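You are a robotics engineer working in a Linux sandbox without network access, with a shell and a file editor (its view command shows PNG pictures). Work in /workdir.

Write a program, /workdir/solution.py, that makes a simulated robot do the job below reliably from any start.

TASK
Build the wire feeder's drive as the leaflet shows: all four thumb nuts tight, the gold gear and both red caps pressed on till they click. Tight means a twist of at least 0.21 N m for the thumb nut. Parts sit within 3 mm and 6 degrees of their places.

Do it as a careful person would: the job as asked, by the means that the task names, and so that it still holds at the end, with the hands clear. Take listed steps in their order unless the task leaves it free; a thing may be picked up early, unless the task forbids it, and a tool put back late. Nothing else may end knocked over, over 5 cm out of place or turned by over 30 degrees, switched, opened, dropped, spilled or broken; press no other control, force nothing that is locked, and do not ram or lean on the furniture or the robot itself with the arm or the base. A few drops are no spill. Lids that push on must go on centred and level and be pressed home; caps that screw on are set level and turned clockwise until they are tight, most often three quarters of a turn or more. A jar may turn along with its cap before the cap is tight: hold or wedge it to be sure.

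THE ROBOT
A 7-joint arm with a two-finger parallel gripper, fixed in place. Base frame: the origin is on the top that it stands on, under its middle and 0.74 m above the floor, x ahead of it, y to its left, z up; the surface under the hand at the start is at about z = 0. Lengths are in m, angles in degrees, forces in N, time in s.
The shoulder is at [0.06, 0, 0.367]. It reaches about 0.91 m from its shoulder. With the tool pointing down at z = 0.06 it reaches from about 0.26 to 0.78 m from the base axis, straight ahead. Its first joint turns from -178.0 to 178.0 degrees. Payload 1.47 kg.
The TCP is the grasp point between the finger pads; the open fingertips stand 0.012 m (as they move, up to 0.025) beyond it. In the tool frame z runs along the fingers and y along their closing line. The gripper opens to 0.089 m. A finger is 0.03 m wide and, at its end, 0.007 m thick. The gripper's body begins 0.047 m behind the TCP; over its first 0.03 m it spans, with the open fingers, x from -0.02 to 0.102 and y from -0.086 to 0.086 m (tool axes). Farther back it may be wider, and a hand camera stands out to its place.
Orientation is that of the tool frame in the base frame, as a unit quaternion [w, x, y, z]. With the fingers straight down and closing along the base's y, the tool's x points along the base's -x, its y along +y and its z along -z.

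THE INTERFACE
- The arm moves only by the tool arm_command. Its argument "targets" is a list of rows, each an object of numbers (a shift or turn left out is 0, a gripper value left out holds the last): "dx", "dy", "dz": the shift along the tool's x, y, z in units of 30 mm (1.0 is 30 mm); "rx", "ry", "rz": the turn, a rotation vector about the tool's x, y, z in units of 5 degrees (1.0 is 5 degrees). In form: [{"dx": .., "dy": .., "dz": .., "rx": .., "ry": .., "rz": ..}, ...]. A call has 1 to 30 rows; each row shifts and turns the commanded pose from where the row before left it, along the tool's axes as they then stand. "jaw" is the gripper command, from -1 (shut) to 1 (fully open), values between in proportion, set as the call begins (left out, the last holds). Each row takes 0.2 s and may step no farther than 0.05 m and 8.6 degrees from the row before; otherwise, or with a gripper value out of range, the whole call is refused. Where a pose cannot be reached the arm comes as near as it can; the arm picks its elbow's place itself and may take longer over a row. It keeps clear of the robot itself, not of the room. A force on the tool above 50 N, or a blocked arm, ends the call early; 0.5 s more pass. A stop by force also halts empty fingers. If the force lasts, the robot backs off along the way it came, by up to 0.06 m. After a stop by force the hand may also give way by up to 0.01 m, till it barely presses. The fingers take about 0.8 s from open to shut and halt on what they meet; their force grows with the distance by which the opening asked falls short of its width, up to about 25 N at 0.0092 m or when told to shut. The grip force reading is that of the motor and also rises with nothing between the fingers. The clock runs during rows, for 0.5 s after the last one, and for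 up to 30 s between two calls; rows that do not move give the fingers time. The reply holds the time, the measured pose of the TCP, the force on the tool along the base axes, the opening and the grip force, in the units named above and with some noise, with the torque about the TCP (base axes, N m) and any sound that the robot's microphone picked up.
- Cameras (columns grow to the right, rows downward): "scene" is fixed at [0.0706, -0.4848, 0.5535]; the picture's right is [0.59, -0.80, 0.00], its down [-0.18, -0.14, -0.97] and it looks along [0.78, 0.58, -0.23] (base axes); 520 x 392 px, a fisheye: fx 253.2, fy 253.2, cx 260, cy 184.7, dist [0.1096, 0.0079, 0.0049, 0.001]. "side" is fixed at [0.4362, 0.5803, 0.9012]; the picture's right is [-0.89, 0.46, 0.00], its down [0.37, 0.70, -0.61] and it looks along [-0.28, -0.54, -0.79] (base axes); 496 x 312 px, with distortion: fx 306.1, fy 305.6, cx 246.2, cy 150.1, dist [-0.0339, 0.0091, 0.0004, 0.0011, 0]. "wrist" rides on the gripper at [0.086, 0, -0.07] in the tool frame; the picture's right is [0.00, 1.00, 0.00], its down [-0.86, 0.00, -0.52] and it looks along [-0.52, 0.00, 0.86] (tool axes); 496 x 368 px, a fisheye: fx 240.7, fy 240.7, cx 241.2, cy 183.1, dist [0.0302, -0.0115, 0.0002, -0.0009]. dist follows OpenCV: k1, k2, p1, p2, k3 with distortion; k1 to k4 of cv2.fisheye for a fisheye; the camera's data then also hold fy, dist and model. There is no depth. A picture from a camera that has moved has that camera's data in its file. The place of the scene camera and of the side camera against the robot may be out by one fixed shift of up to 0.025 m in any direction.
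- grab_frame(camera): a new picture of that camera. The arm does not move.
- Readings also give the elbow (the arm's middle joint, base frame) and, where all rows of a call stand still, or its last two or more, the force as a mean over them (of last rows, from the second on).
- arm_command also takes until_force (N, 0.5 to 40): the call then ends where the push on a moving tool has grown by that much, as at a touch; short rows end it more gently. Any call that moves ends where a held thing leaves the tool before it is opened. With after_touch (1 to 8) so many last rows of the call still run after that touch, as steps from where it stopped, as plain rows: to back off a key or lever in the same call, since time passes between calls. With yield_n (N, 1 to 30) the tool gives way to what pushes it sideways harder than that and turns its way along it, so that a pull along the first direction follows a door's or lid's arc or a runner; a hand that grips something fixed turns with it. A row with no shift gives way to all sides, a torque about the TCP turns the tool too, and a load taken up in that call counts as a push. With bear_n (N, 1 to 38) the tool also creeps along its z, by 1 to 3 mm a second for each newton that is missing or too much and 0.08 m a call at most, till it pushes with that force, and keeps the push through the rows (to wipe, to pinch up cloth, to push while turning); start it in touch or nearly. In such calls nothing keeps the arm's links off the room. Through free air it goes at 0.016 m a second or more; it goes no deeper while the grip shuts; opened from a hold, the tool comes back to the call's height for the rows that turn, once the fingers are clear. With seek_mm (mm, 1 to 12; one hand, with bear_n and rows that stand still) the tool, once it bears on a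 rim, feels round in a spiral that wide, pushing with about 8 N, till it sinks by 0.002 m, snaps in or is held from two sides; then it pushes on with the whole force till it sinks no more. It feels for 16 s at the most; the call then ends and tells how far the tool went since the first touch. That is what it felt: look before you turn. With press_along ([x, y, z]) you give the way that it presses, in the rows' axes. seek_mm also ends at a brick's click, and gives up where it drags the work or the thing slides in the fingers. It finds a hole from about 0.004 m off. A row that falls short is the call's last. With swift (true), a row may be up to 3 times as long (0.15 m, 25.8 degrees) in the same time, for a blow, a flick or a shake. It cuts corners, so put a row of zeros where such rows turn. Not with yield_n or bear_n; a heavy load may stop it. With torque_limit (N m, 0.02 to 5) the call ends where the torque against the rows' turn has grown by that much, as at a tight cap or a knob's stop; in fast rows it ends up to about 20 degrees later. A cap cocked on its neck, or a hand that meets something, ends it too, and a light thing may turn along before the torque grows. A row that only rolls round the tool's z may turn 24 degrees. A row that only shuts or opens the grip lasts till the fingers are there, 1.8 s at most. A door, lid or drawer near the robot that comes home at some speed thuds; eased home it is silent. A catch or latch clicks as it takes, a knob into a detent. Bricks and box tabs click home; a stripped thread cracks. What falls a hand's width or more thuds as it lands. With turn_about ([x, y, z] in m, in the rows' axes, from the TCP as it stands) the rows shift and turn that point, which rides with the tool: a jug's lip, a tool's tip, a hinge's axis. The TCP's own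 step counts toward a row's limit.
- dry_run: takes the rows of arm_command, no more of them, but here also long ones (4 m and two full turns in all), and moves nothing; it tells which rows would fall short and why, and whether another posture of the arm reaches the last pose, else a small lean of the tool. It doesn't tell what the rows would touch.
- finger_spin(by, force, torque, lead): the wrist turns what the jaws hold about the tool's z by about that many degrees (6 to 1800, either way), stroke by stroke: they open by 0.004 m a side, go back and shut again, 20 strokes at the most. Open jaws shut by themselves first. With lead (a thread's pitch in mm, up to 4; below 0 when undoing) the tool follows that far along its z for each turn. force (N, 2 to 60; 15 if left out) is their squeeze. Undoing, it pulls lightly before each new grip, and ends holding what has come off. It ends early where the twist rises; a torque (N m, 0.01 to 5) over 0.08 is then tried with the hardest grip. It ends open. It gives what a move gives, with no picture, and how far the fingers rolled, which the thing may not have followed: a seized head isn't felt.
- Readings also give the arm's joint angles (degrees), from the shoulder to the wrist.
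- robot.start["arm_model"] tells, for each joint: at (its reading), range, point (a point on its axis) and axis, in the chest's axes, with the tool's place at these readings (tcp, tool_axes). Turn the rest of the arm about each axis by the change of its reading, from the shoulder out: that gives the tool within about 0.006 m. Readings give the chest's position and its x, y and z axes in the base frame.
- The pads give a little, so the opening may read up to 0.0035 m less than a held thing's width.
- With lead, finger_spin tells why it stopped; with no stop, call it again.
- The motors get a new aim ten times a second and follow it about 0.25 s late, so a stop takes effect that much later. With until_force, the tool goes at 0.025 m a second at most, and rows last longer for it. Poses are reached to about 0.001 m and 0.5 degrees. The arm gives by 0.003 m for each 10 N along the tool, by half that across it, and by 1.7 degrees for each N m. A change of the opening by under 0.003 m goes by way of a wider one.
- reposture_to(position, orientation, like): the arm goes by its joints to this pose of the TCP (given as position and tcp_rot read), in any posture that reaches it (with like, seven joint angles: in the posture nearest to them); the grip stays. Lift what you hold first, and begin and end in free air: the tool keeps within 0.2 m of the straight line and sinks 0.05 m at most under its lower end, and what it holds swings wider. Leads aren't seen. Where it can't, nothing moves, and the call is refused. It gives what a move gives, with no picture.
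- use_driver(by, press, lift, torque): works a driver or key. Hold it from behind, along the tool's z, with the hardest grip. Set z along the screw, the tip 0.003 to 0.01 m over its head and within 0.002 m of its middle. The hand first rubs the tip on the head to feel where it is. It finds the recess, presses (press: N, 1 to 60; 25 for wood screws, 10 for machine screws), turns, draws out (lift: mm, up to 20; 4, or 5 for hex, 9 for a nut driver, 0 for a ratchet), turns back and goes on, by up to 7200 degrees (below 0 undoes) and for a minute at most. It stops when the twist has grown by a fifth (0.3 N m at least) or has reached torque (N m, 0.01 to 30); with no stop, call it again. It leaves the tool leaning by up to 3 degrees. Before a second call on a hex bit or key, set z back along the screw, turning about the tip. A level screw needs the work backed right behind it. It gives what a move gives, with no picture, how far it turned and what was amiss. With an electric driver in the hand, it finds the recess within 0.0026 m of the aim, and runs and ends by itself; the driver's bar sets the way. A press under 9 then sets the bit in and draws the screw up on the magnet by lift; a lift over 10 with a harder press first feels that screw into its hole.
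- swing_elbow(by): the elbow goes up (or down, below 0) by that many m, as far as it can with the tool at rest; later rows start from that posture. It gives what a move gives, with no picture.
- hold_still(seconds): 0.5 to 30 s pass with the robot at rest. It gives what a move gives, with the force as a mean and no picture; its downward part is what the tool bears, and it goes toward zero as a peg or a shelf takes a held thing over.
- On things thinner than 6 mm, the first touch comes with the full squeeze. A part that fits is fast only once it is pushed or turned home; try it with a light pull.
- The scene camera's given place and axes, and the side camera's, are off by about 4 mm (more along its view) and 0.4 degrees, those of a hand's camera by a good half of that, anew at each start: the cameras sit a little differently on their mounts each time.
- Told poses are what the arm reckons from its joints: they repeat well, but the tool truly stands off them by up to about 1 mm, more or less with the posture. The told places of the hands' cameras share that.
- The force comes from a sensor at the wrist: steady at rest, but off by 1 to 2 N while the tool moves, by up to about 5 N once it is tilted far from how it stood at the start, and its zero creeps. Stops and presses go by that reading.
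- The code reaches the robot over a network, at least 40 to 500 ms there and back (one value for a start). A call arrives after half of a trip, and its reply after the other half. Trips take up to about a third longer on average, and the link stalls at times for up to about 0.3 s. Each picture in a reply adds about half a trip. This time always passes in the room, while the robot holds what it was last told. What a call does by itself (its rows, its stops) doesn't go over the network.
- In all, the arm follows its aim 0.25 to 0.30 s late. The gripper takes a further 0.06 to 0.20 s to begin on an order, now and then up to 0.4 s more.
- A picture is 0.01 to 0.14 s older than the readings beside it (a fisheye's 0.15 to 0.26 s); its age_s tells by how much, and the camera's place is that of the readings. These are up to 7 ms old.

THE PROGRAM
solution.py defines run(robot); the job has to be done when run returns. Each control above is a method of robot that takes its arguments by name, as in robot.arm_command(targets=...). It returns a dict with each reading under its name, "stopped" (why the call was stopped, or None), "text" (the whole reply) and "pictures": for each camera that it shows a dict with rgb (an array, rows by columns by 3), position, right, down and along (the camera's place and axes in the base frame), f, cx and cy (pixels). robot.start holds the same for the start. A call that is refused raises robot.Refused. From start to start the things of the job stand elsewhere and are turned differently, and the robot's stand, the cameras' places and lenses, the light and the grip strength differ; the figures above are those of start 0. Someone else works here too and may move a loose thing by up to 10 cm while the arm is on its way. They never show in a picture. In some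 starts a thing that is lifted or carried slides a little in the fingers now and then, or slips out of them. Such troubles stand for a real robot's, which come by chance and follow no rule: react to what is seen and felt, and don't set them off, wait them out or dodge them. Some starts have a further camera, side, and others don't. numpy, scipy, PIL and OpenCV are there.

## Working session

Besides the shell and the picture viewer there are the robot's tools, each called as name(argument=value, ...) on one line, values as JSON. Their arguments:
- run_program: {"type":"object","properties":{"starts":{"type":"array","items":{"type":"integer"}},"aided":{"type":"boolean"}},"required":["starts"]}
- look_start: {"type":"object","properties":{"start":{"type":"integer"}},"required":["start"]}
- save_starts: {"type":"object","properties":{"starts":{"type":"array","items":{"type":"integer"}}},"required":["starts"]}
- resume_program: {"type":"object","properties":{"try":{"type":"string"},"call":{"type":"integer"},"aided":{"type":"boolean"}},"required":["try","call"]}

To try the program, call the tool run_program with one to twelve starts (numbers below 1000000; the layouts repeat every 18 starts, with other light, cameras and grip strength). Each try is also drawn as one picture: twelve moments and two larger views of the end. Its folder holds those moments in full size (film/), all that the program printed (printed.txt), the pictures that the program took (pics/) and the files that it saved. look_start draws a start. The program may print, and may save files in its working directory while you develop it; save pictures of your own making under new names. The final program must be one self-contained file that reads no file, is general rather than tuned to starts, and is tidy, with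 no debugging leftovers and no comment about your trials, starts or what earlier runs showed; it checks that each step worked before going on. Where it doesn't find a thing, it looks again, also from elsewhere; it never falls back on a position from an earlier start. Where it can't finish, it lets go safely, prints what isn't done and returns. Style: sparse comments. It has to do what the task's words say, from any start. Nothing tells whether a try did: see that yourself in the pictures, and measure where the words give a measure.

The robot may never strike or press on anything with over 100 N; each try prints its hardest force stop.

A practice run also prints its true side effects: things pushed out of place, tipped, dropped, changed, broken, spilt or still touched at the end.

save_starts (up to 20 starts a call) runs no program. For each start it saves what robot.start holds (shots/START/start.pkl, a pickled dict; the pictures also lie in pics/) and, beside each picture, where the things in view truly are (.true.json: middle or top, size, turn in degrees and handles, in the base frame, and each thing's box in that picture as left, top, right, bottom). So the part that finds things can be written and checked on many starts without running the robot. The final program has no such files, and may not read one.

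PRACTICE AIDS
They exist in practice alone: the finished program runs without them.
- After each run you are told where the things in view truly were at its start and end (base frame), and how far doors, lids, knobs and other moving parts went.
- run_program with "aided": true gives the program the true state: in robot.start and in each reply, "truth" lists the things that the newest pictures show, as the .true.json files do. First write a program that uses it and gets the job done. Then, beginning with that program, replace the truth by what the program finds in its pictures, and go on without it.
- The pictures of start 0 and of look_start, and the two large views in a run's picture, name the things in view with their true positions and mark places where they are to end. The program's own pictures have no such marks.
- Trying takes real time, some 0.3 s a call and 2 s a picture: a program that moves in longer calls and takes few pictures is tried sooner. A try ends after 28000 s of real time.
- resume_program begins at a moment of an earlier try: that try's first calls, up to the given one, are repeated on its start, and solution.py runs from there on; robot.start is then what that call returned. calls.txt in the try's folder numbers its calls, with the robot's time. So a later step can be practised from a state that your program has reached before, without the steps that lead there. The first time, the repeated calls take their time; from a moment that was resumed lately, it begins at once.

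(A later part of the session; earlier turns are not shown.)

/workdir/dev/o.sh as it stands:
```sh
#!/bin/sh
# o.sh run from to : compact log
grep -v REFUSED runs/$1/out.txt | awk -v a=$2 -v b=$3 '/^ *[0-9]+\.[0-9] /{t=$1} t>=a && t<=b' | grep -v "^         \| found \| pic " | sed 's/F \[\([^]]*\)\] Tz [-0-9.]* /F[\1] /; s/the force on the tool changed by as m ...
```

run_program(starts=[108,111,112,113,115,116,117,119,120,122,123,125], aided=true)

```text
start 108: the program ran to its end; ended at 965 s after 458 calls; force stops 0; side effects: none; picture: runs/030_start108/film.png
truly, at the start (base frame, m): inlet guide middle [0.357, -0.084, 0.02], turned -138.0 degrees; middle guide middle [0.067, 0.405, 0.02], turned -7.0 degrees; outlet guide middle [0.272, -0.227, 0.02], turned -57.0 degrees; roll gear middle [0.316, 0.267, 0.014], turned 176.0 degrees; grooved roll middle [0.326, 0.182, 0.006], turned 101.0 degrees; pressure arm middle [0.397, 0.245, 0.019], turned -121.0 degrees; pressure roll middle [0.386, 0.099, 0.006], turned 180.0 degrees; roll gear middle [0.298, -0.155, 0.014], turned 121.0 degrees; grooved roll middle [0.116, -0.352, 0.006], turned 38.0 degrees; pressure arm middle [0.173, 0.183, 0.019], turned -142.0 degrees; pressure roll middle [0.28, -0.326, 0.006], turned 127.0 degrees; drive gear middle [0.23, 0.327, 0.012], turned 43.0 degrees; roll cap middle [0.246, 0.405, 0.008], turned -13.0 degrees; thumb nut middle [0.334, 0.353, 0.009], turned 176.0 degrees; thumb nut middle [0.056, 0.298, 0.009], turned 131.0 degrees; roll cap middle [0.172, -0.365, 0.008], turned -9.0 degrees
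truly, at the end (base frame, m): inlet guide middle [0.258, 0.087, 0.058], turned -90.0 degrees; middle guide middle [0.258, 0.015, 0.058], turned -90.0 degrees; outlet guide middle [0.258, -0.057, 0.058], turned -91.0 degrees; roll gear middle [0.238, 0.049, 0.06], turned 147.0 degrees; grooved roll middle [0.238, 0.049, 0.068], turned 91.0 degrees; pressure arm middle [0.288, 0.075, 0.065], turned -112.0 degrees; pressure roll middle [0.278, 0.049, 0.068], turned -138.0 degrees; roll gear middle [0.238, -0.019, 0.06], turned 140.0 degrees; grooved roll middle [0.238, -0.018, 0.068], turned 108.0 degrees; pressure arm middle [0.288, -0.045, 0.065], turned 112.0 degrees; pressure roll middle [0.278, -0.019, 0.068], turned 148.0 degrees; drive gear middle [0.217, 0.015, 0.058], turned -7.0 degrees; roll cap middle [0.278, 0.049, 0.082], turned -84.0 degrees; thumb nut middle [0.238, -0.019, 0.083], turned -162.0 degrees; thumb nut middle [0.298, 0.099, 0.07], turned 154.0 degrees; roll cap middle [0.278, -0.019, 0.082], turned 48.0 degrees
The drive is built.
max err 1.0
sim 965 s, real 1175 s, 458 calls

start 111: the program ran to its end; ended at 1158 s after 504 calls; force stops 0; side effects: none; picture: runs/030_start111/film.png
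truly, at the start (base frame, m): inlet guide middle [0.349, 0.18, 0.02], turned 171.0 degrees; middle guide middle [0.394, 0.078, 0.02], turned 140.0 degrees; outlet guide middle [0.45, -0.01, 0.02], turned -50.0 degrees; roll gear middle [0.315, 0.232, 0.014], turned 22.0 degrees; grooved roll middle [0.374, 0.348, 0.006], turned 123.0 degrees; pressure arm middle [0.469, 0.162, 0.019], turned 139.0 degrees; pressure roll middle [0.465, 0.411, 0.006], turned 170.0 degrees; roll gear middle [0.209, -0.296, 0.014], turned 151.0 degrees; grooved roll middle [0.076, -0.3, 0.006], turned 144.0 degrees; pressure arm middle [-0.005, -0.203, 0.019], turned 34.0 degrees; pressure roll middle [0.169, -0.196, 0.006], turned 48.0 degrees; drive gear middle [0.506, 0.067, 0.012], turned -4.0 degrees; roll cap middle [0.431, -0.046, 0.008], turned 140.0 degrees; thumb nut middle [0.487, 0.332, 0.009], turned 28.0 degrees; thumb nut middle [0.545, 0.233, 0.009], turned 99.0 degrees; roll cap middle [0.353, -0.085, 0.008], turned -73.0 degrees
truly, at the end (base frame, m): inlet guide middle [0.315, 0.091, 0.058], turned -135.0 degrees; middle guide middle [0.264, 0.04, 0.058], turned 45.0 degrees; outlet guide middle [0.213, -0.011, 0.058], turned -135.0 degrees; roll gear middle [0.274, 0.079, 0.06], turned 8.0 degrees; grooved roll middle [0.274, 0.079, 0.068], turned 138.0 degrees; pressure arm middle [0.328, 0.061, 0.065], turned -157.0 degrees; pressure roll middle [0.254, 0.002, 0.068], turned 75.0 degrees; roll gear middle [0.225, 0.03, 0.06], turned -137.0 degrees; grooved roll middle [0.225, 0.03, 0.068], turned 90.0 degrees; pressure arm middle [0.243, -0.024, 0.065], turned 67.0 degrees; pressure roll middle [0.302, 0.05, 0.068], turned 25.0 degrees; drive gear middle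 [0.234, 0.07, 0.058], turned 11.0 degrees; roll cap middle [0.254, 0.002, 0.082], turned 154.0 degrees; thumb nut middle [0.233, -0.047, 0.07], turned 95.0 degrees; thumb nut middle [0.351, 0.071, 0.07], turned 132.0 degrees; roll cap middle [0.302, 0.05, 0.082], turned -119.0 degrees
Trying again: the inlet guide slid in the fingers.
Trying again: the grooved roll slid in the fingers.
Not home: thumb nut.
max err 1.8
sim 1158 s, real 1392 s, 504 calls

start 112: the program ran to its end; ended at 1073 s after 480 calls; force stops 0; side effects: none; picture: runs/030_start112/film.png
truly, at the start (base frame, m): inlet guide middle [0.212, 0.253, 0.02], turned -104.0 degrees; middle guide middle [0.258, 0.582, 0.02], turned 152.0 degrees; outlet guide middle [0.284, -0.141, 0.02], turned -102.0 degrees; roll gear middle [0.367, 0.182, 0.014], turned 109.0 degrees; grooved roll middle [0.155, 0.465, 0.006], turned -9.0 degrees; pressure arm middle [0.135, 0.317, 0.019], turned -115.0 degrees; pressure roll middle [0.394, 0.253, 0.006], turned -100.0 degrees; roll gear middle [0.429, -0.01, 0.014], turned -133.0 degrees; grooved roll middle [0.166, -0.202, 0.006], turned -135.0 degrees; pressure arm middle [0.401, -0.101, 0.019], turned -157.0 degrees; pressure roll middle [0.408, -0.321, 0.006], turned 119.0 degrees; drive gear middle [0.083, 0.503, 0.012], turned -123.0 degrees; roll cap middle [0.34, 0.397, 0.008], turned -12.0 degrees; thumb nut middle [0.312, 0.454, 0.009], turned -132.0 degrees; thumb nut middle [0.403, 0.345, 0.009], turned -23.0 degrees; roll cap middle [0.088, -0.276, 0.008], turned 5.0 degrees
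truly, at the end (base frame, m): inlet guide middle [0.258, 0.187, 0.058], turned -90.0 degrees; middle guide middle [0.258, 0.115, 0.058], turned 90.0 degrees; outlet guide middle [0.258, 0.043, 0.058], turned -91.0 degrees; roll gear middle [0.238, 0.149, 0.06], turned 88.0 degrees; grooved roll middle [0.238, 0.081, 0.068], turned -17.0 degrees; pressure arm middle [0.288, 0.175, 0.065], turned -112.0 degrees; pressure roll middle [0.278, 0.149, 0.068], turned -102.0 degrees; roll gear middle [0.238, 0.081, 0.06], turned -112.0 degrees; grooved roll middle [0.238, 0.148, 0.068], turned -145.0 degrees; pressure arm middle [0.289, 0.055, 0.065], turned 112.0 degrees; pressure roll middle [0.278, 0.081, 0.068], turned -161.0 degrees; drive gear middle [0.217, 0.115, 0.058], turned 147.0 degrees; roll cap middle [0.278, 0.149, 0.082], turned -72.0 degrees; thumb nut middle [0.298, 0.031, 0.07], turned -137.0 degrees; thumb nut middle [0.238, 0.081, 0.083], turned 79.0 degrees; roll cap middle [0.278, 0.081, 0.082], turned 106.0 degrees
Trying again: the roll gear slipped out of the fingers.
The drive is built.
max err 1.3
sim 1073 s, real 1272 s, 480 calls

start 113: the program ran to its end; ended at 930 s after 421 calls; force stops 0; side effects: none; picture: runs/030_start113/film.png
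truly, at the start (base frame, m): inlet guide middle [-0.013, 0.65, 0.02], turned 115.0 degrees; middle guide middle [0.363, 0.505, 0.02], turned -160.0 degrees; outlet guide middle [0.364, 0.31, 0.02], turned 59.0 degrees; roll gear middle [0.093, 0.458, 0.014], turned 91.0 degrees; grooved roll middle [0.205, 0.668, 0.006], turned 66.0 degrees; pressure arm middle [0.403, 0.675, 0.019], turned -1.0 degrees; pressure roll middle [0.201, 0.741, 0.006], turned -97.0 degrees; roll gear middle [0.203, 0.094, 0.014], turned 46.0 degrees; grooved roll middle [0.243, -0.029, 0.006], turned 57.0 degrees; pressure arm middle [0.237, 0.252, 0.019], turned -122.0 degrees; pressure roll middle [0.34, 0.189, 0.006], turned -84.0 degrees; drive gear middle [0.422, 0.322, 0.012], turned 48.0 degrees; roll cap middle [0.177, 0.562, 0.008], turned -8.0 degrees; thumb nut middle [0.368, 0.56, 0.009], turned -85.0 degrees; thumb nut middle [0.315, 0.756, 0.009], turned 32.0 degrees; roll cap middle [0.475, 0.138, 0.008], turned -113.0 degrees
truly, at the end (base frame, m): inlet guide middle [0.257, 0.487, 0.058], turned -90.0 degrees; middle guide middle [0.257, 0.415, 0.058], turned -90.0 degrees; outlet guide middle [0.258, 0.343, 0.058], turned -90.0 degrees; roll gear middle [0.238, 0.449, 0.06], turned 71.0 degrees; grooved roll middle [0.237, 0.45, 0.068], turned 136.0 degrees; pressure arm middle [0.288, 0.355, 0.065], turned 112.0 degrees; pressure roll middle [0.278, 0.381, 0.068], turned -20.0 degrees; roll gear middle [0.238, 0.381, 0.06], turned 107.0 degrees; grooved roll middle [0.238, 0.382, 0.068], turned 57.0 degrees; pressure arm middle [0.288, 0.475, 0.065], turned -112.0 degrees; pressure roll middle [0.278, 0.449, 0.068], turned -74.0 degrees; drive gear middle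 [0.216, 0.415, 0.058], turned 68.0 degrees; roll cap middle [0.278, 0.449, 0.082], turned -18.0 degrees; thumb nut middle [0.238, 0.449, 0.083], turned 78.0 degrees; thumb nut middle [0.298, 0.499, 0.07], turned 129.0 degrees; roll cap middle [0.278, 0.381, 0.082], turned -43.0 degrees
The drive is built.
max err 1.0
sim 930 s, real 1120 s, 421 calls

start 115: the program ran to its end; ended at 1147 s after 529 calls; force stops 0; side effects: none; picture: runs/030_start115/film.png
truly, at the start (base frame, m): inlet guide middle [0.325, 0.399, 0.02], turned -41.0 degrees; middle guide middle [0.449, 0.284, 0.02], turned 10.0 degrees; outlet guide middle [0.297, -0.176, 0.02], turned -82.0 degrees; roll gear middle [0.179, 0.258, 0.014], turned 82.0 degrees; grooved roll middle [0.303, 0.519, 0.006], turned -92.0 degrees; pressure arm middle [0.416, 0.048, 0.019], turned -6.0 degrees; pressure roll middle [0.299, 0.329, 0.006], turned 153.0 degrees; roll gear middle [0.518, -0.28, 0.014], turned -74.0 degrees; grooved roll middle [0.38, -0.34, 0.006], turned -94.0 degrees; pressure arm middle [0.397, 0.13, 0.019], turned 116.0 degrees; pressure roll middle [0.314, -0.05, 0.006], turned 71.0 degrees; drive gear middle [0.31, 0.26, 0.012], turned -90.0 degrees; roll cap middle [0.071, 0.405, 0.008], turned 41.0 degrees; thumb nut middle [0.231, 0.475, 0.009], turned 177.0 degrees; thumb nut middle [0.161, 0.359, 0.009], turned 143.0 degrees; roll cap middle [0.365, -0.288, 0.008], turned -27.0 degrees
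truly, at the end (base frame, m): inlet guide middle [0.258, 0.187, 0.058], turned -90.0 degrees; middle guide middle [0.258, 0.115, 0.058], turned -90.0 degrees; outlet guide middle [0.258, 0.043, 0.058], turned -90.0 degrees; roll gear middle [0.238, 0.149, 0.06], turned 131.0 degrees; grooved roll middle [0.237, 0.149, 0.068], turned -1.0 degrees; pressure arm middle [0.288, 0.175, 0.065], turned -111.0 degrees; pressure roll middle [0.278, 0.081, 0.068], turned 142.0 degrees; roll gear middle [0.238, 0.081, 0.06], turned -63.0 degrees; grooved roll middle [0.238, 0.081, 0.068], turned -53.0 degrees; pressure arm middle [0.288, 0.055, 0.065], turned 112.0 degrees; pressure roll middle [0.278, 0.149, 0.068], turned 121.0 degrees; drive gear middle [0.217, 0.115, 0.058], turned -120.0 degrees; roll cap middle [0.278, 0.149, 0.082], turned -19.0 degrees; thumb nut middle [0.298, 0.031, 0.07], turned 162.0 degrees; thumb nut middle [0.238, 0.149, 0.083], turned 172.0 degrees; roll cap middle [0.278, 0.081, 0.082], turned 33.0 degrees
Trying again: the inlet guide didn't go home.
Trying again: the inlet guide slid in the fingers.
Trying again: the thumb nut isn't where it was.
The drive is built.
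max err 0.8
sim 1147 s, real 1384 s, 529 calls

start 116: the program ran to its end; ended at 929 s after 442 calls; force stops 0; side effects: none; picture: runs/030_start116/film.png
truly, at the start (base frame, m): inlet guide middle [0.487, -0.083, 0.02], turned -38.0 degrees; middle guide middle [0.404, -0.083, 0.02], turned -25.0 degrees; outlet guide middle [0.01, -0.427, 0.02], turned -143.0 degrees; roll gear middle [0.514, 0.179, 0.014], turned 134.0 degrees; grooved roll middle [0.416, 0.235, 0.006], turned 15.0 degrees; pressure arm middle [0.398, 0.019, 0.019], turned 82.0 degrees; pressure roll middle [0.386, 0.123, 0.006], turned 33.0 degrees; roll gear middle [0.155, -0.254, 0.014], turned -163.0 degrees; grooved roll middle [0.158, -0.49, 0.006], turned -171.0 degrees; pressure arm middle [0.16, -0.173, 0.019], turned -51.0 degrees; pressure roll middle [0.289, -0.222, 0.006], turned 10.0 degrees; drive gear middle [0.418, -0.16, 0.012], turned 165.0 degrees; roll cap middle [0.195, 0.164, 0.008], turned 97.0 degrees; thumb nut middle [0.474, 0.115, 0.009], turned -85.0 degrees; thumb nut middle [0.533, 0.08, 0.009], turned -2.0 degrees; roll cap middle [0.272, -0.339, 0.008], turned 160.0 degrees
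truly, at the end (base frame, m): inlet guide middle [0.315, -0.05, 0.058], turned -135.0 degrees; middle guide middle [0.264, -0.101, 0.058], turned 45.0 degrees; outlet guide middle [0.213, -0.152, 0.058], turned -135.0 degrees; roll gear middle [0.226, -0.111, 0.06], turned 119.0 degrees; grooved roll middle [0.273, -0.062, 0.068], turned -50.0 degrees; pressure arm middle [0.328, -0.08, 0.065], turned -157.0 degrees; pressure roll middle [0.254, -0.139, 0.068], turned 57.0 degrees; roll gear middle [0.273, -0.063, 0.06], turned -110.0 degrees; grooved roll middle [0.226, -0.111, 0.068], turned -110.0 degrees; pressure arm middle [0.243, -0.165, 0.065], turned 67.0 degrees; pressure roll middle [0.302, -0.092, 0.068], turned -26.0 degrees; drive gear middle [0.234, -0.072, 0.058], turned 160.0 degrees; roll cap middle [0.254, -0.139, 0.082], turned 81.0 degrees; thumb nut middle [0.226, -0.111, 0.083], turned 7.0 degrees; thumb nut middle [0.233, -0.189, 0.07], turned 148.0 degrees; roll cap middle [0.302, -0.091, 0.082], turned 165.0 degrees
Trying again: the pressure roll slipped out of the fingers.
Not home: thumb nut.
max err 1.5
sim 929 s, real 1111 s, 442 calls

start 117: the program ran to its end; ended at 191 s after 121 calls; force stops 0; side effects: none; picture: runs/030_start117/film.png
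truly, at the start (base frame, m): inlet guide middle [0.37, 0.004, 0.02], turned -50.0 degrees; middle guide middle [0.334, -0.029, 0.02], turned -117.0 degrees; outlet guide middle [0.104, -0.587, 0.02], turned 145.0 degrees; roll gear middle [0.442, -0.079, 0.014], turned -68.0 degrees; grooved roll middle [0.563, 0.18, 0.006], turned 41.0 degrees; pressure arm middle [0.262, 0.144, 0.019], turned -16.0 degrees; pressure roll middle [0.376, -0.236, 0.006], turned -145.0 degrees; roll gear middle [0.016, -0.429, 0.014], turned -50.0 degrees; grooved roll middle [0.079, -0.284, 0.006], turned 50.0 degrees; pressure arm middle [0.103, -0.371, 0.019], turned 43.0 degrees; pressure roll middle [0.322, -0.285, 0.006], turned -146.0 degrees; drive gear middle [0.503, 0.085, 0.012], turned 124.0 degrees; roll cap middle [0.358, -0.168, 0.008], turned 97.0 degrees; thumb nut middle [0.558, 0.059, 0.009], turned -46.0 degrees; thumb nut middle [0.387, 0.066, 0.009], turned -73.0 degrees; roll cap middle [-0.128, -0.492, 0.008], turned -122.0 degrees
truly, at the end (base frame, m): inlet guide middle [0.37, 0.004, 0.02], turned -50.0 degrees; middle guide middle [0.334, -0.029, 0.02], turned -117.0 degrees; outlet guide middle [0.104, -0.587, 0.02], turned 145.0 degrees; roll gear middle [0.442, -0.079, 0.014], turned -68.0 degrees; grooved roll middle [0.563, 0.18, 0.006], turned 41.0 degrees; pressure arm middle [0.262, 0.144, 0.019], turned -16.0 degrees; pressure roll middle [0.376, -0.236, 0.006], turned -145.0 degrees; roll gear middle [0.016, -0.429, 0.014], turned -50.0 degrees; grooved roll middle [0.079, -0.284, 0.006], turned 50.0 degrees; pressure arm middle [0.103, -0.371, 0.019], turned 43.0 degrees; pressure roll middle [0.322, -0.285, 0.006], turned -146.0 degrees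; drive gear middle [0.503, 0.085, 0.012], turned 124.0 degrees; roll cap middle [0.358, -0.168, 0.008], turned 97.0 degrees; thumb nut middle [0.558, 0.059, 0.009], turned -46.0 degrees; thumb nut middle [0.387, 0.066, 0.009], turned -73.0 degrees; roll cap middle [-0.128, -0.492, 0.008], turned -122.0 degrees
Trying again: the pictures of the plate don't agree.
Trying again: the pictures of the plate don't agree.
Trying again: the pictures of the plate don't agree.
Not home: outlet guide, middle guide, inlet guide, drive gear, roll gear, roll gear, pressure arm, pressure arm, grooved roll, grooved roll, thumb nut, thumb nut, thumb nut, thumb nut, pressure roll, pressure roll, red cap, red cap.
sim 190 s, real 268 s, 121 calls

start 119: the program ran to its end; ended at 892 s after 417 calls; force stops 0; side effects: none; picture: runs/030_start119/film.png
truly, at the start (base frame, m): inlet guide middle [0.221, 0.405, 0.02], turned 94.0 degrees; middle guide middle [0.221, 0.452, 0.02], turned 91.0 degrees; outlet guide middle [0.424, 0.241, 0.02], turned 44.0 degrees; roll gear middle [0.262, 0.535, 0.014], turned -3.0 degrees; grooved roll middle [0.137, 0.554, 0.006], turned 162.0 degrees; pressure arm middle [0.126, 0.26, 0.019], turned -76.0 degrees; pressure roll middle [0.481, 0.456, 0.006], turned -124.0 degrees; roll gear middle [0.449, -0.229, 0.014], turned -107.0 degrees; grooved roll middle [0.195, -0.115, 0.006], turned 43.0 degrees; pressure arm middle [0.33, 0.003, 0.019], turned 59.0 degrees; pressure roll middle [0.421, 0.006, 0.006], turned -87.0 degrees; drive gear middle [0.35, 0.356, 0.012], turned -134.0 degrees; roll cap middle [0.157, 0.396, 0.008], turned 79.0 degrees; thumb nut middle [0.029, 0.362, 0.009], turned 149.0 degrees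; thumb nut middle [0.352, 0.282, 0.009], turned 171.0 degrees; roll cap middle [0.379, -0.148, 0.008], turned 111.0 degrees
truly, at the end (base frame, m): inlet guide middle [0.258, 0.287, 0.058], turned -90.0 degrees; middle guide middle [0.258, 0.215, 0.058], turned 90.0 degrees; outlet guide middle [0.258, 0.143, 0.058], turned -90.0 degrees; roll gear middle [0.238, 0.249, 0.06], turned -64.0 degrees; grooved roll middle [0.239, 0.249, 0.068], turned -178.0 degrees; pressure arm middle [0.289, 0.275, 0.065], turned -112.0 degrees; pressure roll middle [0.278, 0.18, 0.068], turned -155.0 degrees; roll gear middle [0.238, 0.181, 0.06], turned -36.0 degrees; grooved roll middle [0.238, 0.181, 0.068], turned 64.0 degrees; pressure arm middle [0.288, 0.155, 0.065], turned 112.0 degrees; pressure roll middle [0.278, 0.249, 0.068], turned -37.0 degrees; drive gear middle [0.217, 0.215, 0.058], turned -134.0 degrees; roll cap middle [0.278, 0.249, 0.082], turned 49.0 degrees; thumb nut middle [0.238, 0.181, 0.083], turned 155.0 degrees; thumb nut middle [0.238, 0.249, 0.083], turned 69.0 degrees; roll cap middle [0.278, 0.181, 0.082], turned -179.0 degrees
The drive is built.
max err 1.1
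sim 892 s, real 1082 s, 417 calls

start 120: the program ran to its end; ended at 855 s after 397 calls; force stops 0; side effects: none; picture: runs/030_start120/film.png
truly, at the start (base frame, m): inlet guide middle [0.081, 0.75, 0.02], turned -108.0 degrees; middle guide middle [0.352, 0.399, 0.02], turned 5.0 degrees; outlet guide middle [0.269, 0.057, 0.02], turned 143.0 degrees; roll gear middle [0.161, 0.498, 0.014], turned -94.0 degrees; grooved roll middle [0.116, 0.427, 0.006], turned 54.0 degrees; pressure arm middle [0.406, 0.506, 0.019], turned 4.0 degrees; pressure roll middle [0.167, 0.651, 0.006], turned 133.0 degrees; roll gear middle [0.379, -0.045, 0.014], turned -21.0 degrees; grooved roll middle [0.224, -0.13, 0.006], turned 158.0 degrees; pressure arm middle [0.446, 0.256, 0.019], turned -97.0 degrees; pressure roll middle [0.463, 0.039, 0.006], turned -121.0 degrees; drive gear middle [0.291, 0.171, 0.012], turned 169.0 degrees; roll cap middle [0.249, 0.637, 0.008], turned -9.0 degrees; thumb nut middle [0.306, 0.462, 0.009], turned -84.0 degrees; thumb nut middle [0.267, 0.56, 0.009], turned -81.0 degrees; roll cap middle [0.453, -0.076, 0.008], turned 74.0 degrees
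truly, at the end (base frame, m): inlet guide middle [0.258, 0.387, 0.058], turned -90.0 degrees; middle guide middle [0.258, 0.315, 0.058], turned 90.0 degrees; outlet guide middle [0.258, 0.243, 0.058], turned -90.0 degrees; roll gear middle [0.238, 0.349, 0.06], turned -153.0 degrees; grooved roll middle [0.237, 0.349, 0.068], turned 128.0 degrees; pressure arm middle [0.289, 0.255, 0.065], turned 111.0 degrees; pressure roll middle [0.279, 0.281, 0.068], turned 53.0 degrees; roll gear middle [0.238, 0.281, 0.06], turned 47.0 degrees; grooved roll middle [0.237, 0.281, 0.068], turned -170.0 degrees; pressure arm middle [0.288, 0.375, 0.065], turned -112.0 degrees; pressure roll middle [0.277, 0.349, 0.068], turned -104.0 degrees; drive gear middle [0.216, 0.315, 0.058], turned -81.0 degrees; roll cap middle [0.278, 0.349, 0.082], turned -8.0 degrees; thumb nut middle [0.238, 0.349, 0.083], turned 72.0 degrees; thumb nut middle [0.298, 0.399, 0.07], turned 47.0 degrees; roll cap middle [0.279, 0.281, 0.082], turned 124.0 degrees
The drive is built.
max err 1.1
sim 855 s, real 1000 s, 397 calls

start 122: the program ran to its end; ended at 953 s after 477 calls; force stops 0; side effects: none; picture: runs/030_start122/film.png
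truly, at the start (base frame, m): inlet guide middle [0.429, 0.0, 0.02], turned 103.0 degrees; middle guide middle [0.503, 0.024, 0.02], turned -20.0 degrees; outlet guide middle [0.205, -0.282, 0.02], turned 88.0 degrees; roll gear middle [0.381, 0.044, 0.014], turned -137.0 degrees; grooved roll middle [0.496, 0.133, 0.006], turned -153.0 degrees; pressure arm middle [0.534, 0.233, 0.019], turned 125.0 degrees; pressure roll middle [0.188, 0.143, 0.006], turned -54.0 degrees; roll gear middle [0.079, -0.358, 0.014], turned -130.0 degrees; grooved roll middle [0.257, -0.464, 0.006], turned 138.0 degrees; pressure arm middle [0.398, -0.113, 0.019], turned 105.0 degrees; pressure roll middle [-0.011, -0.291, 0.006], turned 144.0 degrees; drive gear middle [0.338, -0.301, 0.012], turned -133.0 degrees; roll cap middle [0.393, -0.241, 0.008], turned 22.0 degrees; thumb nut middle [0.472, -0.094, 0.009], turned -76.0 degrees; thumb nut middle [0.472, 0.067, 0.009], turned -54.0 degrees; roll cap middle [0.036, -0.452, 0.008], turned -21.0 degrees
truly, at the end (base frame, m): inlet guide middle [0.314, -0.05, 0.058], turned -135.0 degrees; middle guide middle [0.263, -0.101, 0.058], turned 46.0 degrees; outlet guide middle [0.213, -0.152, 0.058], turned -136.0 degrees; roll gear middle [0.274, -0.063, 0.06], turned -160.0 degrees; grooved roll middle [0.274, -0.063, 0.068], turned -109.0 degrees; pressure arm middle [0.243, -0.165, 0.065], turned 67.0 degrees; pressure roll middle [0.254, -0.139, 0.068], turned -142.0 degrees; roll gear middle [0.225, -0.111, 0.06], turned -75.0 degrees; grooved roll middle [0.225, -0.111, 0.068], turned 163.0 degrees; pressure arm middle [0.328, -0.08, 0.065], turned -157.0 degrees; pressure roll middle [0.302, -0.091, 0.068], turned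 -70.0 degrees; drive gear middle [0.234, -0.072, 0.058], turned -122.0 degrees; roll cap middle [0.302, -0.091, 0.082], turned 37.0 degrees; thumb nut middle [0.274, -0.063, 0.083], turned 12.0 degrees; thumb nut middle [0.351, -0.07, 0.07], turned -27.0 degrees; roll cap middle [0.254, -0.139, 0.082], turned 23.0 degrees
Trying again: the outlet guide slid in the fingers.
Trying again: the outlet guide slipped out of the fingers.
Trying again: the inlet guide slid in the fingers.
Trying again: the thumb nut slid in the fingers.
The drive is built.
max err 1.2
sim 953 s, real 1158 s, 477 calls

start 123: the program ran to its end; ended at 1114 s after 467 calls; force stops 0; side effects: none; picture: runs/030_start123/film.png
truly, at the start (base frame, m): inlet guide middle [0.105, 0.338, 0.02], turned -89.0 degrees; middle guide middle [0.184, 0.107, 0.02], turned 39.0 degrees; outlet guide middle [0.478, 0.363, 0.02], turned -39.0 degrees; roll gear middle [0.057, 0.273, 0.014], turned -149.0 degrees; grooved roll middle [0.358, 0.105, 0.006], turned -127.0 degrees; pressure arm middle [0.161, 0.215, 0.019], turned 119.0 degrees; pressure roll middle [0.286, 0.421, 0.006], turned -87.0 degrees; roll gear middle [0.409, 0.43, 0.014], turned 35.0 degrees; grooved roll middle [0.69, 0.241, 0.006], turned 21.0 degrees; pressure arm middle [0.714, 0.414, 0.019], turned -44.0 degrees; pressure roll middle [0.645, 0.316, 0.006], turned 120.0 degrees; drive gear middle [0.211, 0.314, 0.012], turned 92.0 degrees; roll cap middle [0.234, 0.365, 0.008], turned -124.0 degrees; thumb nut middle [0.263, 0.14, 0.009], turned -173.0 degrees; thumb nut middle [0.232, 0.242, 0.009], turned 27.0 degrees; roll cap middle [0.635, 0.374, 0.008], turned 100.0 degrees
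truly, at the end (base frame, m): inlet guide middle [0.313, 0.258, 0.058], turned 0.0 degrees; middle guide middle [0.385, 0.258, 0.058], turned 180.0 degrees; outlet guide middle [0.457, 0.258, 0.058], turned 0.0 degrees; roll gear middle [0.419, 0.238, 0.06], turned 155.0 degrees; grooved roll middle [0.352, 0.237, 0.068], turned -87.0 degrees; pressure arm middle [0.445, 0.289, 0.065], turned -159.0 degrees; pressure roll middle [0.351, 0.278, 0.068], turned -8.0 degrees; roll gear middle [0.351, 0.238, 0.06], turned 34.0 degrees; grooved roll middle [0.419, 0.238, 0.068], turned 126.0 degrees; pressure arm middle [0.325, 0.289, 0.065], turned -22.0 degrees; pressure roll middle [0.419, 0.279, 0.068], turned -180.0 degrees; drive gear middle [0.385, 0.217, 0.058], turned 62.0 degrees; roll cap middle [0.351, 0.278, 0.082], turned -134.0 degrees; thumb nut middle [0.419, 0.238, 0.083], turned -107.0 degrees; thumb nut middle [0.351, 0.238, 0.083], turned -178.0 degrees; roll cap middle [0.419, 0.279, 0.082], turned 120.0 degrees
Trying again: the pressure arm isn't where it was.
Trying again: the fingers didn't get the pressure arm.
The drive is built.
max err 1.8
sim 1114 s, real 1318 s, 467 calls

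start 125: the program ran to its end; ended at 1287 s after 598 calls; force stops 0; side effects: none; picture: runs/030_start125/film.png
truly, at the start (base frame, m): inlet guide middle [0.449, 0.186, 0.02], turned -86.0 degrees; middle guide middle [0.441, 0.139, 0.02], turned -61.0 degrees; outlet guide middle [0.405, 0.089, 0.02], turned -97.0 degrees; roll gear middle [0.086, 0.374, 0.014], turned 103.0 degrees; grooved roll middle [0.127, 0.265, 0.006], turned 128.0 degrees; pressure arm middle [0.427, 0.301, 0.019], turned -135.0 degrees; pressure roll middle [0.362, 0.168, 0.006], turned -1.0 degrees; roll gear middle [0.231, -0.13, 0.014], turned -113.0 degrees; grooved roll middle [0.302, -0.344, 0.006], turned 4.0 degrees; pressure arm middle [0.284, -0.25, 0.019], turned 25.0 degrees; pressure roll middle [0.43, -0.201, 0.006], turned 156.0 degrees; drive gear middle [0.117, 0.474, 0.012], turned 87.0 degrees; roll cap middle [0.26, 0.3, 0.008], turned -137.0 degrees; thumb nut middle [0.25, 0.491, 0.009], turned -18.0 degrees; thumb nut middle [0.105, 0.53, 0.009], turned 58.0 degrees; roll cap middle [0.413, -0.295, 0.008], turned -36.0 degrees
truly, at the end (base frame, m): inlet guide middle [0.258, 0.187, 0.058], turned -90.0 degrees; middle guide middle [0.258, 0.115, 0.058], turned -90.0 degrees; outlet guide middle [0.258, 0.043, 0.058], turned -90.0 degrees; roll gear middle [0.238, 0.081, 0.06], turned -80.0 degrees; grooved roll middle [0.237, 0.149, 0.068], turned 17.0 degrees; pressure arm middle [0.288, 0.175, 0.065], turned -112.0 degrees; pressure roll middle [0.278, 0.081, 0.068], turned -73.0 degrees; roll gear middle [0.238, 0.149, 0.06], turned -34.0 degrees; grooved roll middle [0.238, 0.081, 0.068], turned 125.0 degrees;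 pressure arm middle [0.289, 0.055, 0.065], turned 112.0 degrees; pressure roll middle [0.278, 0.149, 0.068], turned -114.0 degrees; drive gear middle [0.217, 0.115, 0.058], turned 87.0 degrees; roll cap middle [0.278, 0.149, 0.082], turned -167.0 degrees; thumb nut middle [0.298, 0.199, 0.07], turned -5.0 degrees; thumb nut middle [0.298, 0.031, 0.07], turned 53.0 degrees; roll cap middle [0.278, 0.081, 0.082], turned 25.0 degrees
Trying again: the inlet guide slid in the fingers.
Trying again: the roll gear slid in the fingers.
Trying again: the fingers didn't get the roll gear.
Trying again: the pressure roll can't be gripped where it lies.
Not home: thumb nut.
max err 1.7
sim 1286 s, real 1400 s, 598 calls
```

```bash
cd /workdir; grep -v "^         " runs/030_start117/out.txt | sed "s/  */ /g; s/'position.*'like'//; s/F \[[^]]*\] Tz [-0-9.]* //" | head -48 | cut -c1-150; cat dev/b1.py; OPENBLAS_NUM_THREADS=1 python3 dev/b1.py 030_start117
```

```text
 0.8 #1 arm 1 rz0 {'jaw': 1.0} [ 421.1 -238.6 409.4] gap 88.8/0.0 [-42, -9, 8, 113, 1, 76, 145] 
 4.5 #2 rep 0 rz0 [ 394.3 -220.6 409.7] gap 88.8/0.0 [-31, -16, -2, 119, -1, 76, 0] 
 6.8 #3 arm 8 rz27 [ 200.5 -243.9 205.1] gap 88.8/0.1 [-48, -27, -14, 164, -9, 43, 6] 
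 9.0 #4 arm 8 rz27 [ 74. -399.5 410.3] gap 88.8/0.1 [-55, -42, -28, 145, -29, 48, 22] 
 10.1 #6 pic 0
 13.6 #7 arm 13 rz-28 [ 201. -244.5 204.2] gap 88.8/0.1 [-39, -28, -24, 164, -16, 43, 12] 
 14.9 #8 rep 0 rz0 [ 200.9 -244.2 204.9] gap 88.8/0.0 [-60, -26, 0, 164, 0, 42, 0] 
 16.9 #9 arm 7 rz6 [ 222.4 -366.1 410.9] gap 88.8/0.1 [-61, -15, -4, 119, -1, 76, 1] 
 18.0 #11 pic 1
 19.9 #12 arm 6 rz-21 [ 348.4 -277.4 410.6] gap 88.8/0.1 [-50, -36, 5, 146, 6, 43, -4] 
 21.1 #14 pic 2
 23.2 #15 arm 7 rz-21 [ 430.4 -149.2 409.6] gap 88.8/0.1 [-39, -16, 15, 119, 4, 76, -4] 
 24.3 #17 pic 3
 26.5 #18 arm 7 rz-21 [460. 0.3 409.9] gap 88.8/0.1 [-23, -39, 20, 145, 20, 45, -16] 
 27.6 #20 pic 4
 29.8 #21 arm 7 rz-21 [430.6 149.8 409.6] gap 88.8/0.0 [-19, -19, 35, 119, 11, 77, -10] 
 30.8 #23 pic 5
 33.0 #24 arm 7 rz-21 [347.5 277.7 410.6] gap 88.8/0.0 [4, -44, 33, 144, 36, 50, -27] 
 34.1 #26 pic 6
 36.3 #27 arm 7 rz-21 [222. 364.8 410.4] gap 88.8/0.0 [4, -27, 50, 119, 21, 80, -19] 
 37.4 #29 pic 7
 39.6 #30 arm 7 rz-14 [108.1 276.6 205.2] gap 88.8/0.0 [27, -43, 57, 161, 44, 56, -33] 
 41.0 #31 rep 0 rz0 [106.6 280.6 229.8] gap 88.8/0.1 [54, -35, 28, 162, 21, 49, -16] 
 42.4 #32 rep 0 rz0 [109.3 277.6 205. ] gap 88.8/0.0 [78, -26, 2, 164, 1, 42, -1] 
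 44.5 #33 arm 7 rz-8 [ 73.6 399.5 411. ] gap 88.8/0.1 [83, -36, 4, 146, 4, 43, -3] 
 45.6 #35 pic 8
 56.3 #36 arm 22 rz121 [ 283.3 -169.8 132.3] gap 88.8/0.0 [2, -13, -46, 166, -23, 25, 16] 
 57.4 #38 pic 9
 61.2 #39 arm 15 rz-100 [ 284.3 -169.9 134.8] gap 88.8/0.1 [18, -20, -65, 165, -39, 30, -72] 
 62.3 #41 pic 10
 68.6 #42 arm 27 rz200 [ 284.6 -170.7 134.8] gap 88.8/0.1 [-14, -11, -26, 166, -11, 24, 108] 
 69.7 #44 pic 11
 69.7 TROUBLE the pictures of the plate don't agree
 72.3 #45 arm 7 rz0 {'jaw': 1.0} [ 284.3 -168.3 410.3] gap 88.8/0.1 [-14, -41, -16, 137, -10, 84, 112] 
 75.4 #46 rep 0 rz0 [ 412. -264.4 409.8] gap 88.8/0.0 [-34, -7, -2, 111, 0, 76, 0] 
 78.2 #47 arm 10 rz49 [ 74.7 -439.6 409.6] gap 88.8/0.1 [-64, -30, -21, 139, -17, 41, 13] 
 79.2 #49 pic 12
 81.4 #50 arm 7 rz-21 [ 239. -402.8 411.1] gap 88.8/0.2 [-48, -8, -16, 112, -2, 76, 2] 
 82.5 #52 pic 13
 84.7 #53 arm 7 rz-21 [ 376.2 -305.2 409.6] gap 88.8/0.1 [-40, -28, -4, 140, -3, 40, 2] 
 85.8 #55 pic 14
 88.0 #56 arm 7 rz-21 [ 468.9 -164.5 410.3] gap 88.8/0.1 [-27, -8, 5, 112, 1, 76, 0] 
 89.1 #58 pic 15
 91.1 #59 arm 6 rz-21 [499.2 0.2 409.9] gap 88.8/0.1 [-14, -28, 12, 140, 10, 40, -7] 
 92.2 #61 pic 16
 94.2 #62 arm 6 rz-21 [467.7 165. 409.6] gap 88.8/0.0 [-4, -9, 24, 112, 4, 76, -3] 
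 95.3 #64 pic 17
 97.3 #65 arm 6 rz-21 [376.2 305.5 410. ] gap 88.8/0.0 [11, -32, 29, 139, 24, 43, -18] 
from tl import *
L,V=loadrun(sys.argv[1]); V=V[:9]
for v in V: v.mount=np.eye(4)
b=Bench(V); print(b.plate[:3,3],heading(b.plate),b.plate_support,b.leaflet[:3,3],heading(b.leaflet),b.leaflet_support,len(b.tall.solids))
g=Grid((260,0,0),900,2.5)
im,_=g.blend(V,[v.smooth for v in V],[v.unblocked(STAND) for v in V]); im=np.ascontiguousarray(np.uint8(im[...,::-1]))
for C in b.fixed.corners: cv2.polylines(im,[cv2.convexHull(np.int32((C[:,:2]-g.corner)/g.cell))],True,(0,0,255),1)
cv2.imwrite('/tmp/a.png',im)
[ 223.65 -124.75   46.  ] 45.6580041665106 0.3434078347237119 [ 395.7  -292.59    0.  ] -133.82082186628548 0.5711138263469043 7
```

```bash
cd /workdir && for r in 111 116 125; do echo == $r; awk '/===== step 10/{p=1} /===== step 14/{p=0} p' runs/030_start$r/out.txt | grep "=====\|goal\|touch at\|torque_limit\|TROUBLE" | sed "s/  */ /g" | awk '/torque_limit/{match($0,/\] F/); s=substr($0,1,RSTART-1); n=split(s,a," "); printf "%s:%s ", $5, a[n]; next} {print ""; printf "%s", substr($0,1,100)}' ; echo; done
```

```text
== 111

 486.1 ===== step 10 thumb nut 0.1s [([20.0, 227.0, 102.0, 35.0], -10.0)]
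 500.2 goal [274.6 79. 102.2] plate shift [-0.36, 0.02, 0.17]
 505.3 touch at 12.2rz210:107.1 rz220:110.3 rz220:109.3 rz230:108.7 rz230:107.4 rz240:107.1 rz250:106.3 rz250:105. rz250:105.2 rz260:105.8 rz100:105.4 
 603.6 ===== step 11 thumb nut 0.1s [([10.0, 168.0, 102.0, 45.0], -10.0)]
 623.6 goal [225.6 29.9 102.8] plate shift [-0.32, 0.25, 0.05]
 628.7 touch at 6.4rz210:108.3 rz200:112.7 rz210:110.8 rz210:110.1 rz210:110.2 rz210:108.3 rz220:108.4 rz220:107.1 rz220:106.7 rz220:105.8 rz220:106.4 rz100:106. rz220:106.6 rz100:106.5 rz220:106.4 rz100:106.4 
 755.1 ===== step 12 thumb nut 0.1s [([14.0, 300.0, 90.0, 41.0], -10.0)]
 787.4 goal [352.4 70.7 90.5] plate shift [0.5, 0.11, 0.11]
 791.4 touch at 12.5rz320:96.4 rz290:99.5 rz300:98.4 rz300:95. rz300:94.4 rz310:94.4 rz310:92. rz310:94.6 rz100:95.1 
 881.7 ===== step 13 thumb nut 0.3s [([-16.0, 179.0, 90.0, -39.0], -10.0)]
 916.5 goal [233.3 -49. 90.4] plate shift [-0.01, 0.5, 0.16]
 921.9 touch at 13.0rz190:96.3 rz170:99.7 rz180:99.8 rz180:98.6 rz180:98.8 rz180:98.9 rz180:98.9 rz180:98.6 rz170:98.4 rz170:98.4 rz170:97.9 rz170:98.7 rz170:97.9 rz100:97.6 
== 116

 405.5 ===== step 10 thumb nut 0.1s [([-17.0, 222.0, 102.0, 52.0], -9.9)]
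 419.1 goal [273.3 -63. 102.1] plate shift [0.02, 0.17, 0.22]
 423.5 touch at 10.8rz200:114.1 rz210:117.1 rz210:116.9 rz210:115.3 rz220:115.1 rz230:113.9 rz230:112.9 rz240:111.4 rz250:111.1 rz250:110.4 rz260:109.8 rz100:109.9 
 515.3 ===== step 11 thumb nut 0.1s [([-34.0, 199.0, 102.0, 39.0], -10.0)]
 530.6 goal [ 225. -111.5 102.8] plate shift [-0.17, 0.09, 0.11]
 535.7 touch at 7.4rz240:109.2 rz260:112.6 rz250:111.2 rz260:110.7 rz260:109.7 rz270:108.5 rz270:108.3 rz280:106.9 rz290:105.9 rz100:106.3 
 617.5 ===== step 12 thumb nut 0.1s [([-14.0, 299.0, 90.0, 39.0], -10.0)]
 637.7 goal [351.3 -70.3 90.4] plate shift [0.56, 0.06, 0.37]
 643.1 touch at 6.8rz260:96.2 rz270:99.1 rz270:98.4 rz280:97.7 rz290:96.4 rz290:96. rz300:95.2 rz300:94.6 rz100:94.4 
 723.3 ===== step 13 thumb nut 0.1s [([-48.0, 256.0, 90.0, 43.0], -10.0)]
 737.2 goal [ 231. -189.1 90.2] plate shift [0.02, 0.25, -0.13]
 742.6 touch at 12.6rz300:95.5 rz300:98.9 rz300:97.3 rz300:96.9 rz300:95.6 rz300:94.7 rz310:93.6 rz310:93.3 rz100:93.4 
== 125

 581.1 ===== step 10 thumb nut 0.1s [([40.0, 231.0, 102.0, 40.0], -10.0)]
 595.9 goal [238. 147.4 102.6] plate shift [0.95, 0.04, 0.06]
 601.3 touch at 7.3rz210:109.1 rz230:112.9 rz220:111.3 rz230:111. rz230:111.4 rz240:109.1 rz240:109.1 rz260:107.9 rz260:107.4 rz260:106.2 rz100:106.3 
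 689.1 ===== step 11 thumb nut 0.1s [([24.0, 194.0, 102.0, 36.0], -10.0)]
 711.1 goal [238.7 80.5 102. ] plate shift [0.77, -0.66, 0.09]
 716.4 touch at 12.1rz200:108.2 rz200:109.3 rz0:111.7 rz0:111.8 rz0:111.4 rz0:111.4 rz0:111.7 rz0:111.4 rz0:111.6 rz0:110.4 rz0:111.4 rz0:111.2 rz0:111.3 rz0:110.1 rz0:111.1 rz0:110.9 rz0:110.9 rz0:110.3 rz0:110.1 rz0:110.3 rz0:111.3 rz0:110.4 rz0:111.3 rz0:111.3 rz0:111.2 rz0:111. rz0:111.3 rz0:110.9 rz0:111.9 rz0:110.9 rz0:110.9 rz0:109.8 rz0:110.5 rz0:110.6 rz0:110.7 rz0:110.5 rz0:110.3 rz0:110.6 rz0:110.4 rz0:111.6 rz0:110.4 
 911.4 ===== step 12 thumb nut 0.1s [([40.0, 309.0, 90.0, 40.0], -10.0)]
 947.4 goal [297.2 197.5 90.3] plate shift [0.23, 0.66, 0.24]
 951.9 touch at 7.7rz320:96.7 rz290:99.7 rz300:98.3 rz300:96.5 rz300:95.1 rz300:93.4 rz310:92.6 rz310:94.3 rz100:94.5 
1028.3 ===== step 13 thumb nut 0.1s [([7.0, 239.0, 90.0, -37.0], -10.0)]
1065.1 goal [299.1 29.4 90.3] plate shift [0.27, 0.46, 0.31]
1070.4 touch at 9.6rz330:99.6 rz330:101.7 rz330:101.1 rz330:99.4 rz320:98.2 rz330:97. rz330:95. rz330:94. rz100:93.7 
```

View /tmp/a.png

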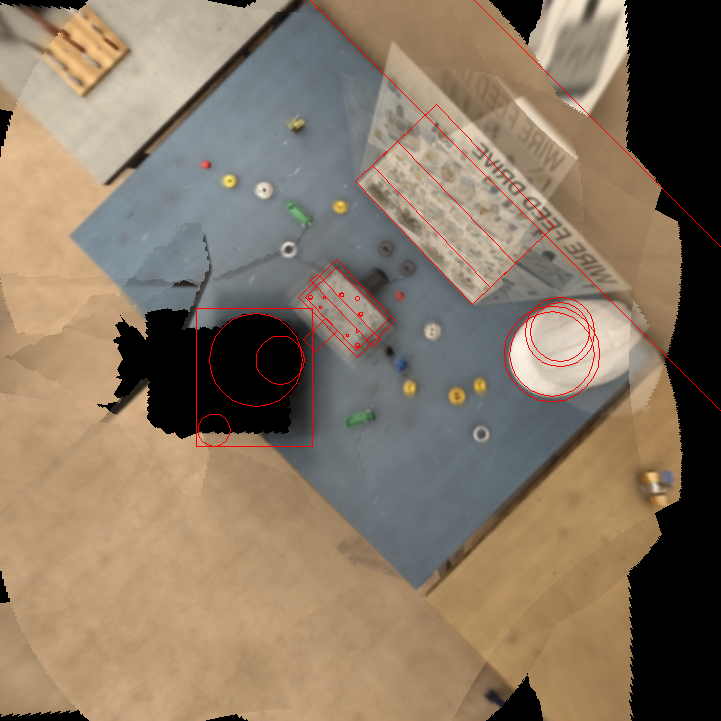

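```bash
cd /workdir && dev/o.sh 030_start111 900 945; echo; dev/o.sh 030_start116 412 440; echo; dev/o.sh 030_start125 709 745
```

```text
 901.2 #396 arm 6 rz0 {'until_force': 5} [487. 331.3 28.4] F[0.5,0.1,0.3] gap 40.8/0.0 [25,44,12,109,-18,29,10] 
 902.3 #397 arm 1 rz0 {'jaw': -1.0} [486.7 331.1 28.2] F[0.6,0.4,0.5] gap 28.0/24.4 [25,44,12,109,-18,29,10] 
 905.3 #398 arm 10 rz59 [324.9 95.8 204.9] F[0.4,0.3,-0.4] gap 27.6/23.8 [11,-26,9,164,7,43,34] 
 907.1 #399 rep 0 rz0 [511.1 104.3 205.2] F[-0.7,-1.2,-1.4] gap 27.6/24.2 [32,1,-24,150,-35,1,63] 
 908.8 #401 rep 0 rz0 [550.8 135.7 208. ] F[-0.9,-1.2,-1.7] gap 27.6/23.9 [50,18,-50,141,-62,-27,80] 
 910.7 #402 rep 0 rz0 [479.8 144.5 207. ] F[-0.3,-0.7,-1.2] gap 27.6/24.1 [70,38,-79,133,-95,-55,104] 
 912.2 #403 rep 0 rz0 [370.1 112.7 255.2] F[0.2,0.2,-0.5] gap 27.6/23.8 [86,62,-102,129,-119,-81,122] 
 915.2 #404 arm 11 rz70 [231.8 -48.5 118.5] F[0.3,0.3,0.1] gap 27.6/23.6 [61,56,-95,169,-102,-58,128] 
 916.5 load [-1.6 0. ]
 916.5 goal [233.3 -49. 90.4] plate shift [-0.01,0.5,0.16]
 920.1 #407 arm 12 rz-180 {'jaw': -1.0} [232.4 -48.6 118.2] F[0.3,-0.1,-0.3] gap 27.6/23.8 [65,20,-97,163,-132,-28,-22] 
 921.9 #408 arm 4 rz0 {'until_force': 5} [231.8 -46.9 103.4] F[0.6,-0.1,-0.3] gap 27.6/24.3 [57,18,-88,164,-129,-23,-24] row 3: touch 
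 921.9 touch at 13.0
 930.6 #409 arm 3 rz0 {'bear_n': 8,'seek_mm': 3} [230. -44.3 97.1] F[-0.7,0.1,0.5] gap 27.6/23.5 [58,15,-88,166,-129,-19,-25] row 3: it sank and bears again,or is held from t 
 935.2 #410 arm 13 rz190 {'torque_limit': 0.12,'jaw': -1.0} [232.7 -49. 96.3] F[4.9,-8.0,-1.2] gap 27.6/24.3 [61,47,-91,172,-96,-46,136] 
 939.0 #411 arm 12 rz-170 {'jaw': -0.21} [230.3 -44.1 100. ] F[0.2,0.4,0.0] gap 34.8/0.1 [61,16,-92,166,-128,-20,-6] 
 943.2 #412 arm 12 rz170 {'torque_limit': 0.1,'jaw': -0.48} [231.7 -47.3 99.7] F[4.7,-5.2,0.2] gap 27.6/10.8 [62,47,-93,172,-97,-46,136] 

 413.4 #248 arm 5 rz0 {'until_force': 5} [ 138.7 -329.2 27.8] F[-0.1,0.6,-0.8] gap 41.5/0.2 [-26,66,-64,133,-92,-55,67] 
 414.6 #249 arm 1 rz0 {'jaw': -1.0} [ 138.8 -329.1 27.9] F[-0.3,0.6,-1.0] gap 28.3/25.6 [-26,66,-64,133,-92,-55,67] 
 418.1 #250 arm 14 rz-75 [271.9 -63.4 129.9] F[0.1,0.2,-0.8] gap 28.3/26.0 [58,45,-93,159,-112,-50,51] 
 419.1 load [-0.6 -0. ]
 419.1 goal [273.3 -63. 102.1] plate shift [0.02,0.17,0.22]
 421.9 #253 arm 9 rz-110 {'jaw': -1.0} [272.1 -62.9 129.7] F[0.0,0.6,-1.1] gap 28.3/25.9 [52,18,-81,153,-141,-30,-29] 
 423.5 #254 arm 4 rz-0 {'until_force': 5} [273.2 -63.5 112.9] F[0.5,0.4,-0.4] gap 28.1/26.2 [43,19,-73,154,-136,-27,-34] row 3: touch 
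 423.5 touch at 10.8
 426.8 #255 arm 13 rz200 {'torque_limit': 0.12,'jaw': -1.0} [272.5 -62.9 114.1] F[0.7,1.2,1.4] gap 28.1/26.7 [55,58,-89,160,-101,-60,133] 
 430.6 #256 arm 14 rz-220 {'jaw': -0.21} [272.4 -62.9 117.9] F[-0.3,0.1,-1.0] gap 35.3/0.0 [41,16,-68,152,-145,-26,-45] 
 434.7 #257 arm 13 rz210 {'torque_limit': 0.1,'jaw': -0.48} [273.6 -63.3 117.1] F[3.1,2.1,-1.0] gap 27.6/12.1 [56,57,-90,160,-102,-59,123] 
 438.2 #258 arm 13 rz-210 {'jaw': -0.21} [272.1 -63.3 117.8] F[0.5,-0.1,0.1] gap 35.3/0.0 [42,16,-70,152,-144,-26,-46] 

 709.8 #353 arm 17 rz-90 [237.6 79.7 128.6] F[0.3,0.4,-0.7] gap 28.0/27.9 [101,51,-96,165,-108,-55,60] 
 711.1 load [-1.5 -0. ]
 711.1 goal [238.7 80.5 102. ] plate shift [0.77,-0.66,0.09]
 714.5 #356 arm 10 rz-120 {'jaw': -1.0} [238.7 79.2 128.6] F[-0.4,0.7,-0.3] gap 28.0/28.2 [104,22,-95,159,-135,-31,-33] 
 716.4 #357 arm 4 rz-0 {'until_force': 5} [237.4 80.4 114.1] F[-0.1,0.9,-0.4] gap 28.0/27.3 [96,20,-87,160,-132,-27,-36] row 3: touch 
 716.4 touch at 12.1
 734.4 #358 arm 3 rz0 {'bear_n': 8,'seek_mm': 3} [237. 81. 109.2] F[1.6,-1.1,8.4] gap 27.6/28.2 [95,19,-85,160,-132,-25,-36] 
 737.9 #359 arm 13 rz200 {'torque_limit': 0.12,'jaw': -1.0} [238.2 80.4 108.2] F[5.6,0.3,5.1] gap 27.6/27.8 [99,56,-91,167,-99,-56,134] 
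 741.9 #360 arm 13 rz-200 {'jaw': -0.21} [235.1 81.7 109.8] F[-0.3,0.5,0.1] gap 34.8/0.0 [95,18,-84,160,-135,-24,-32] 
```

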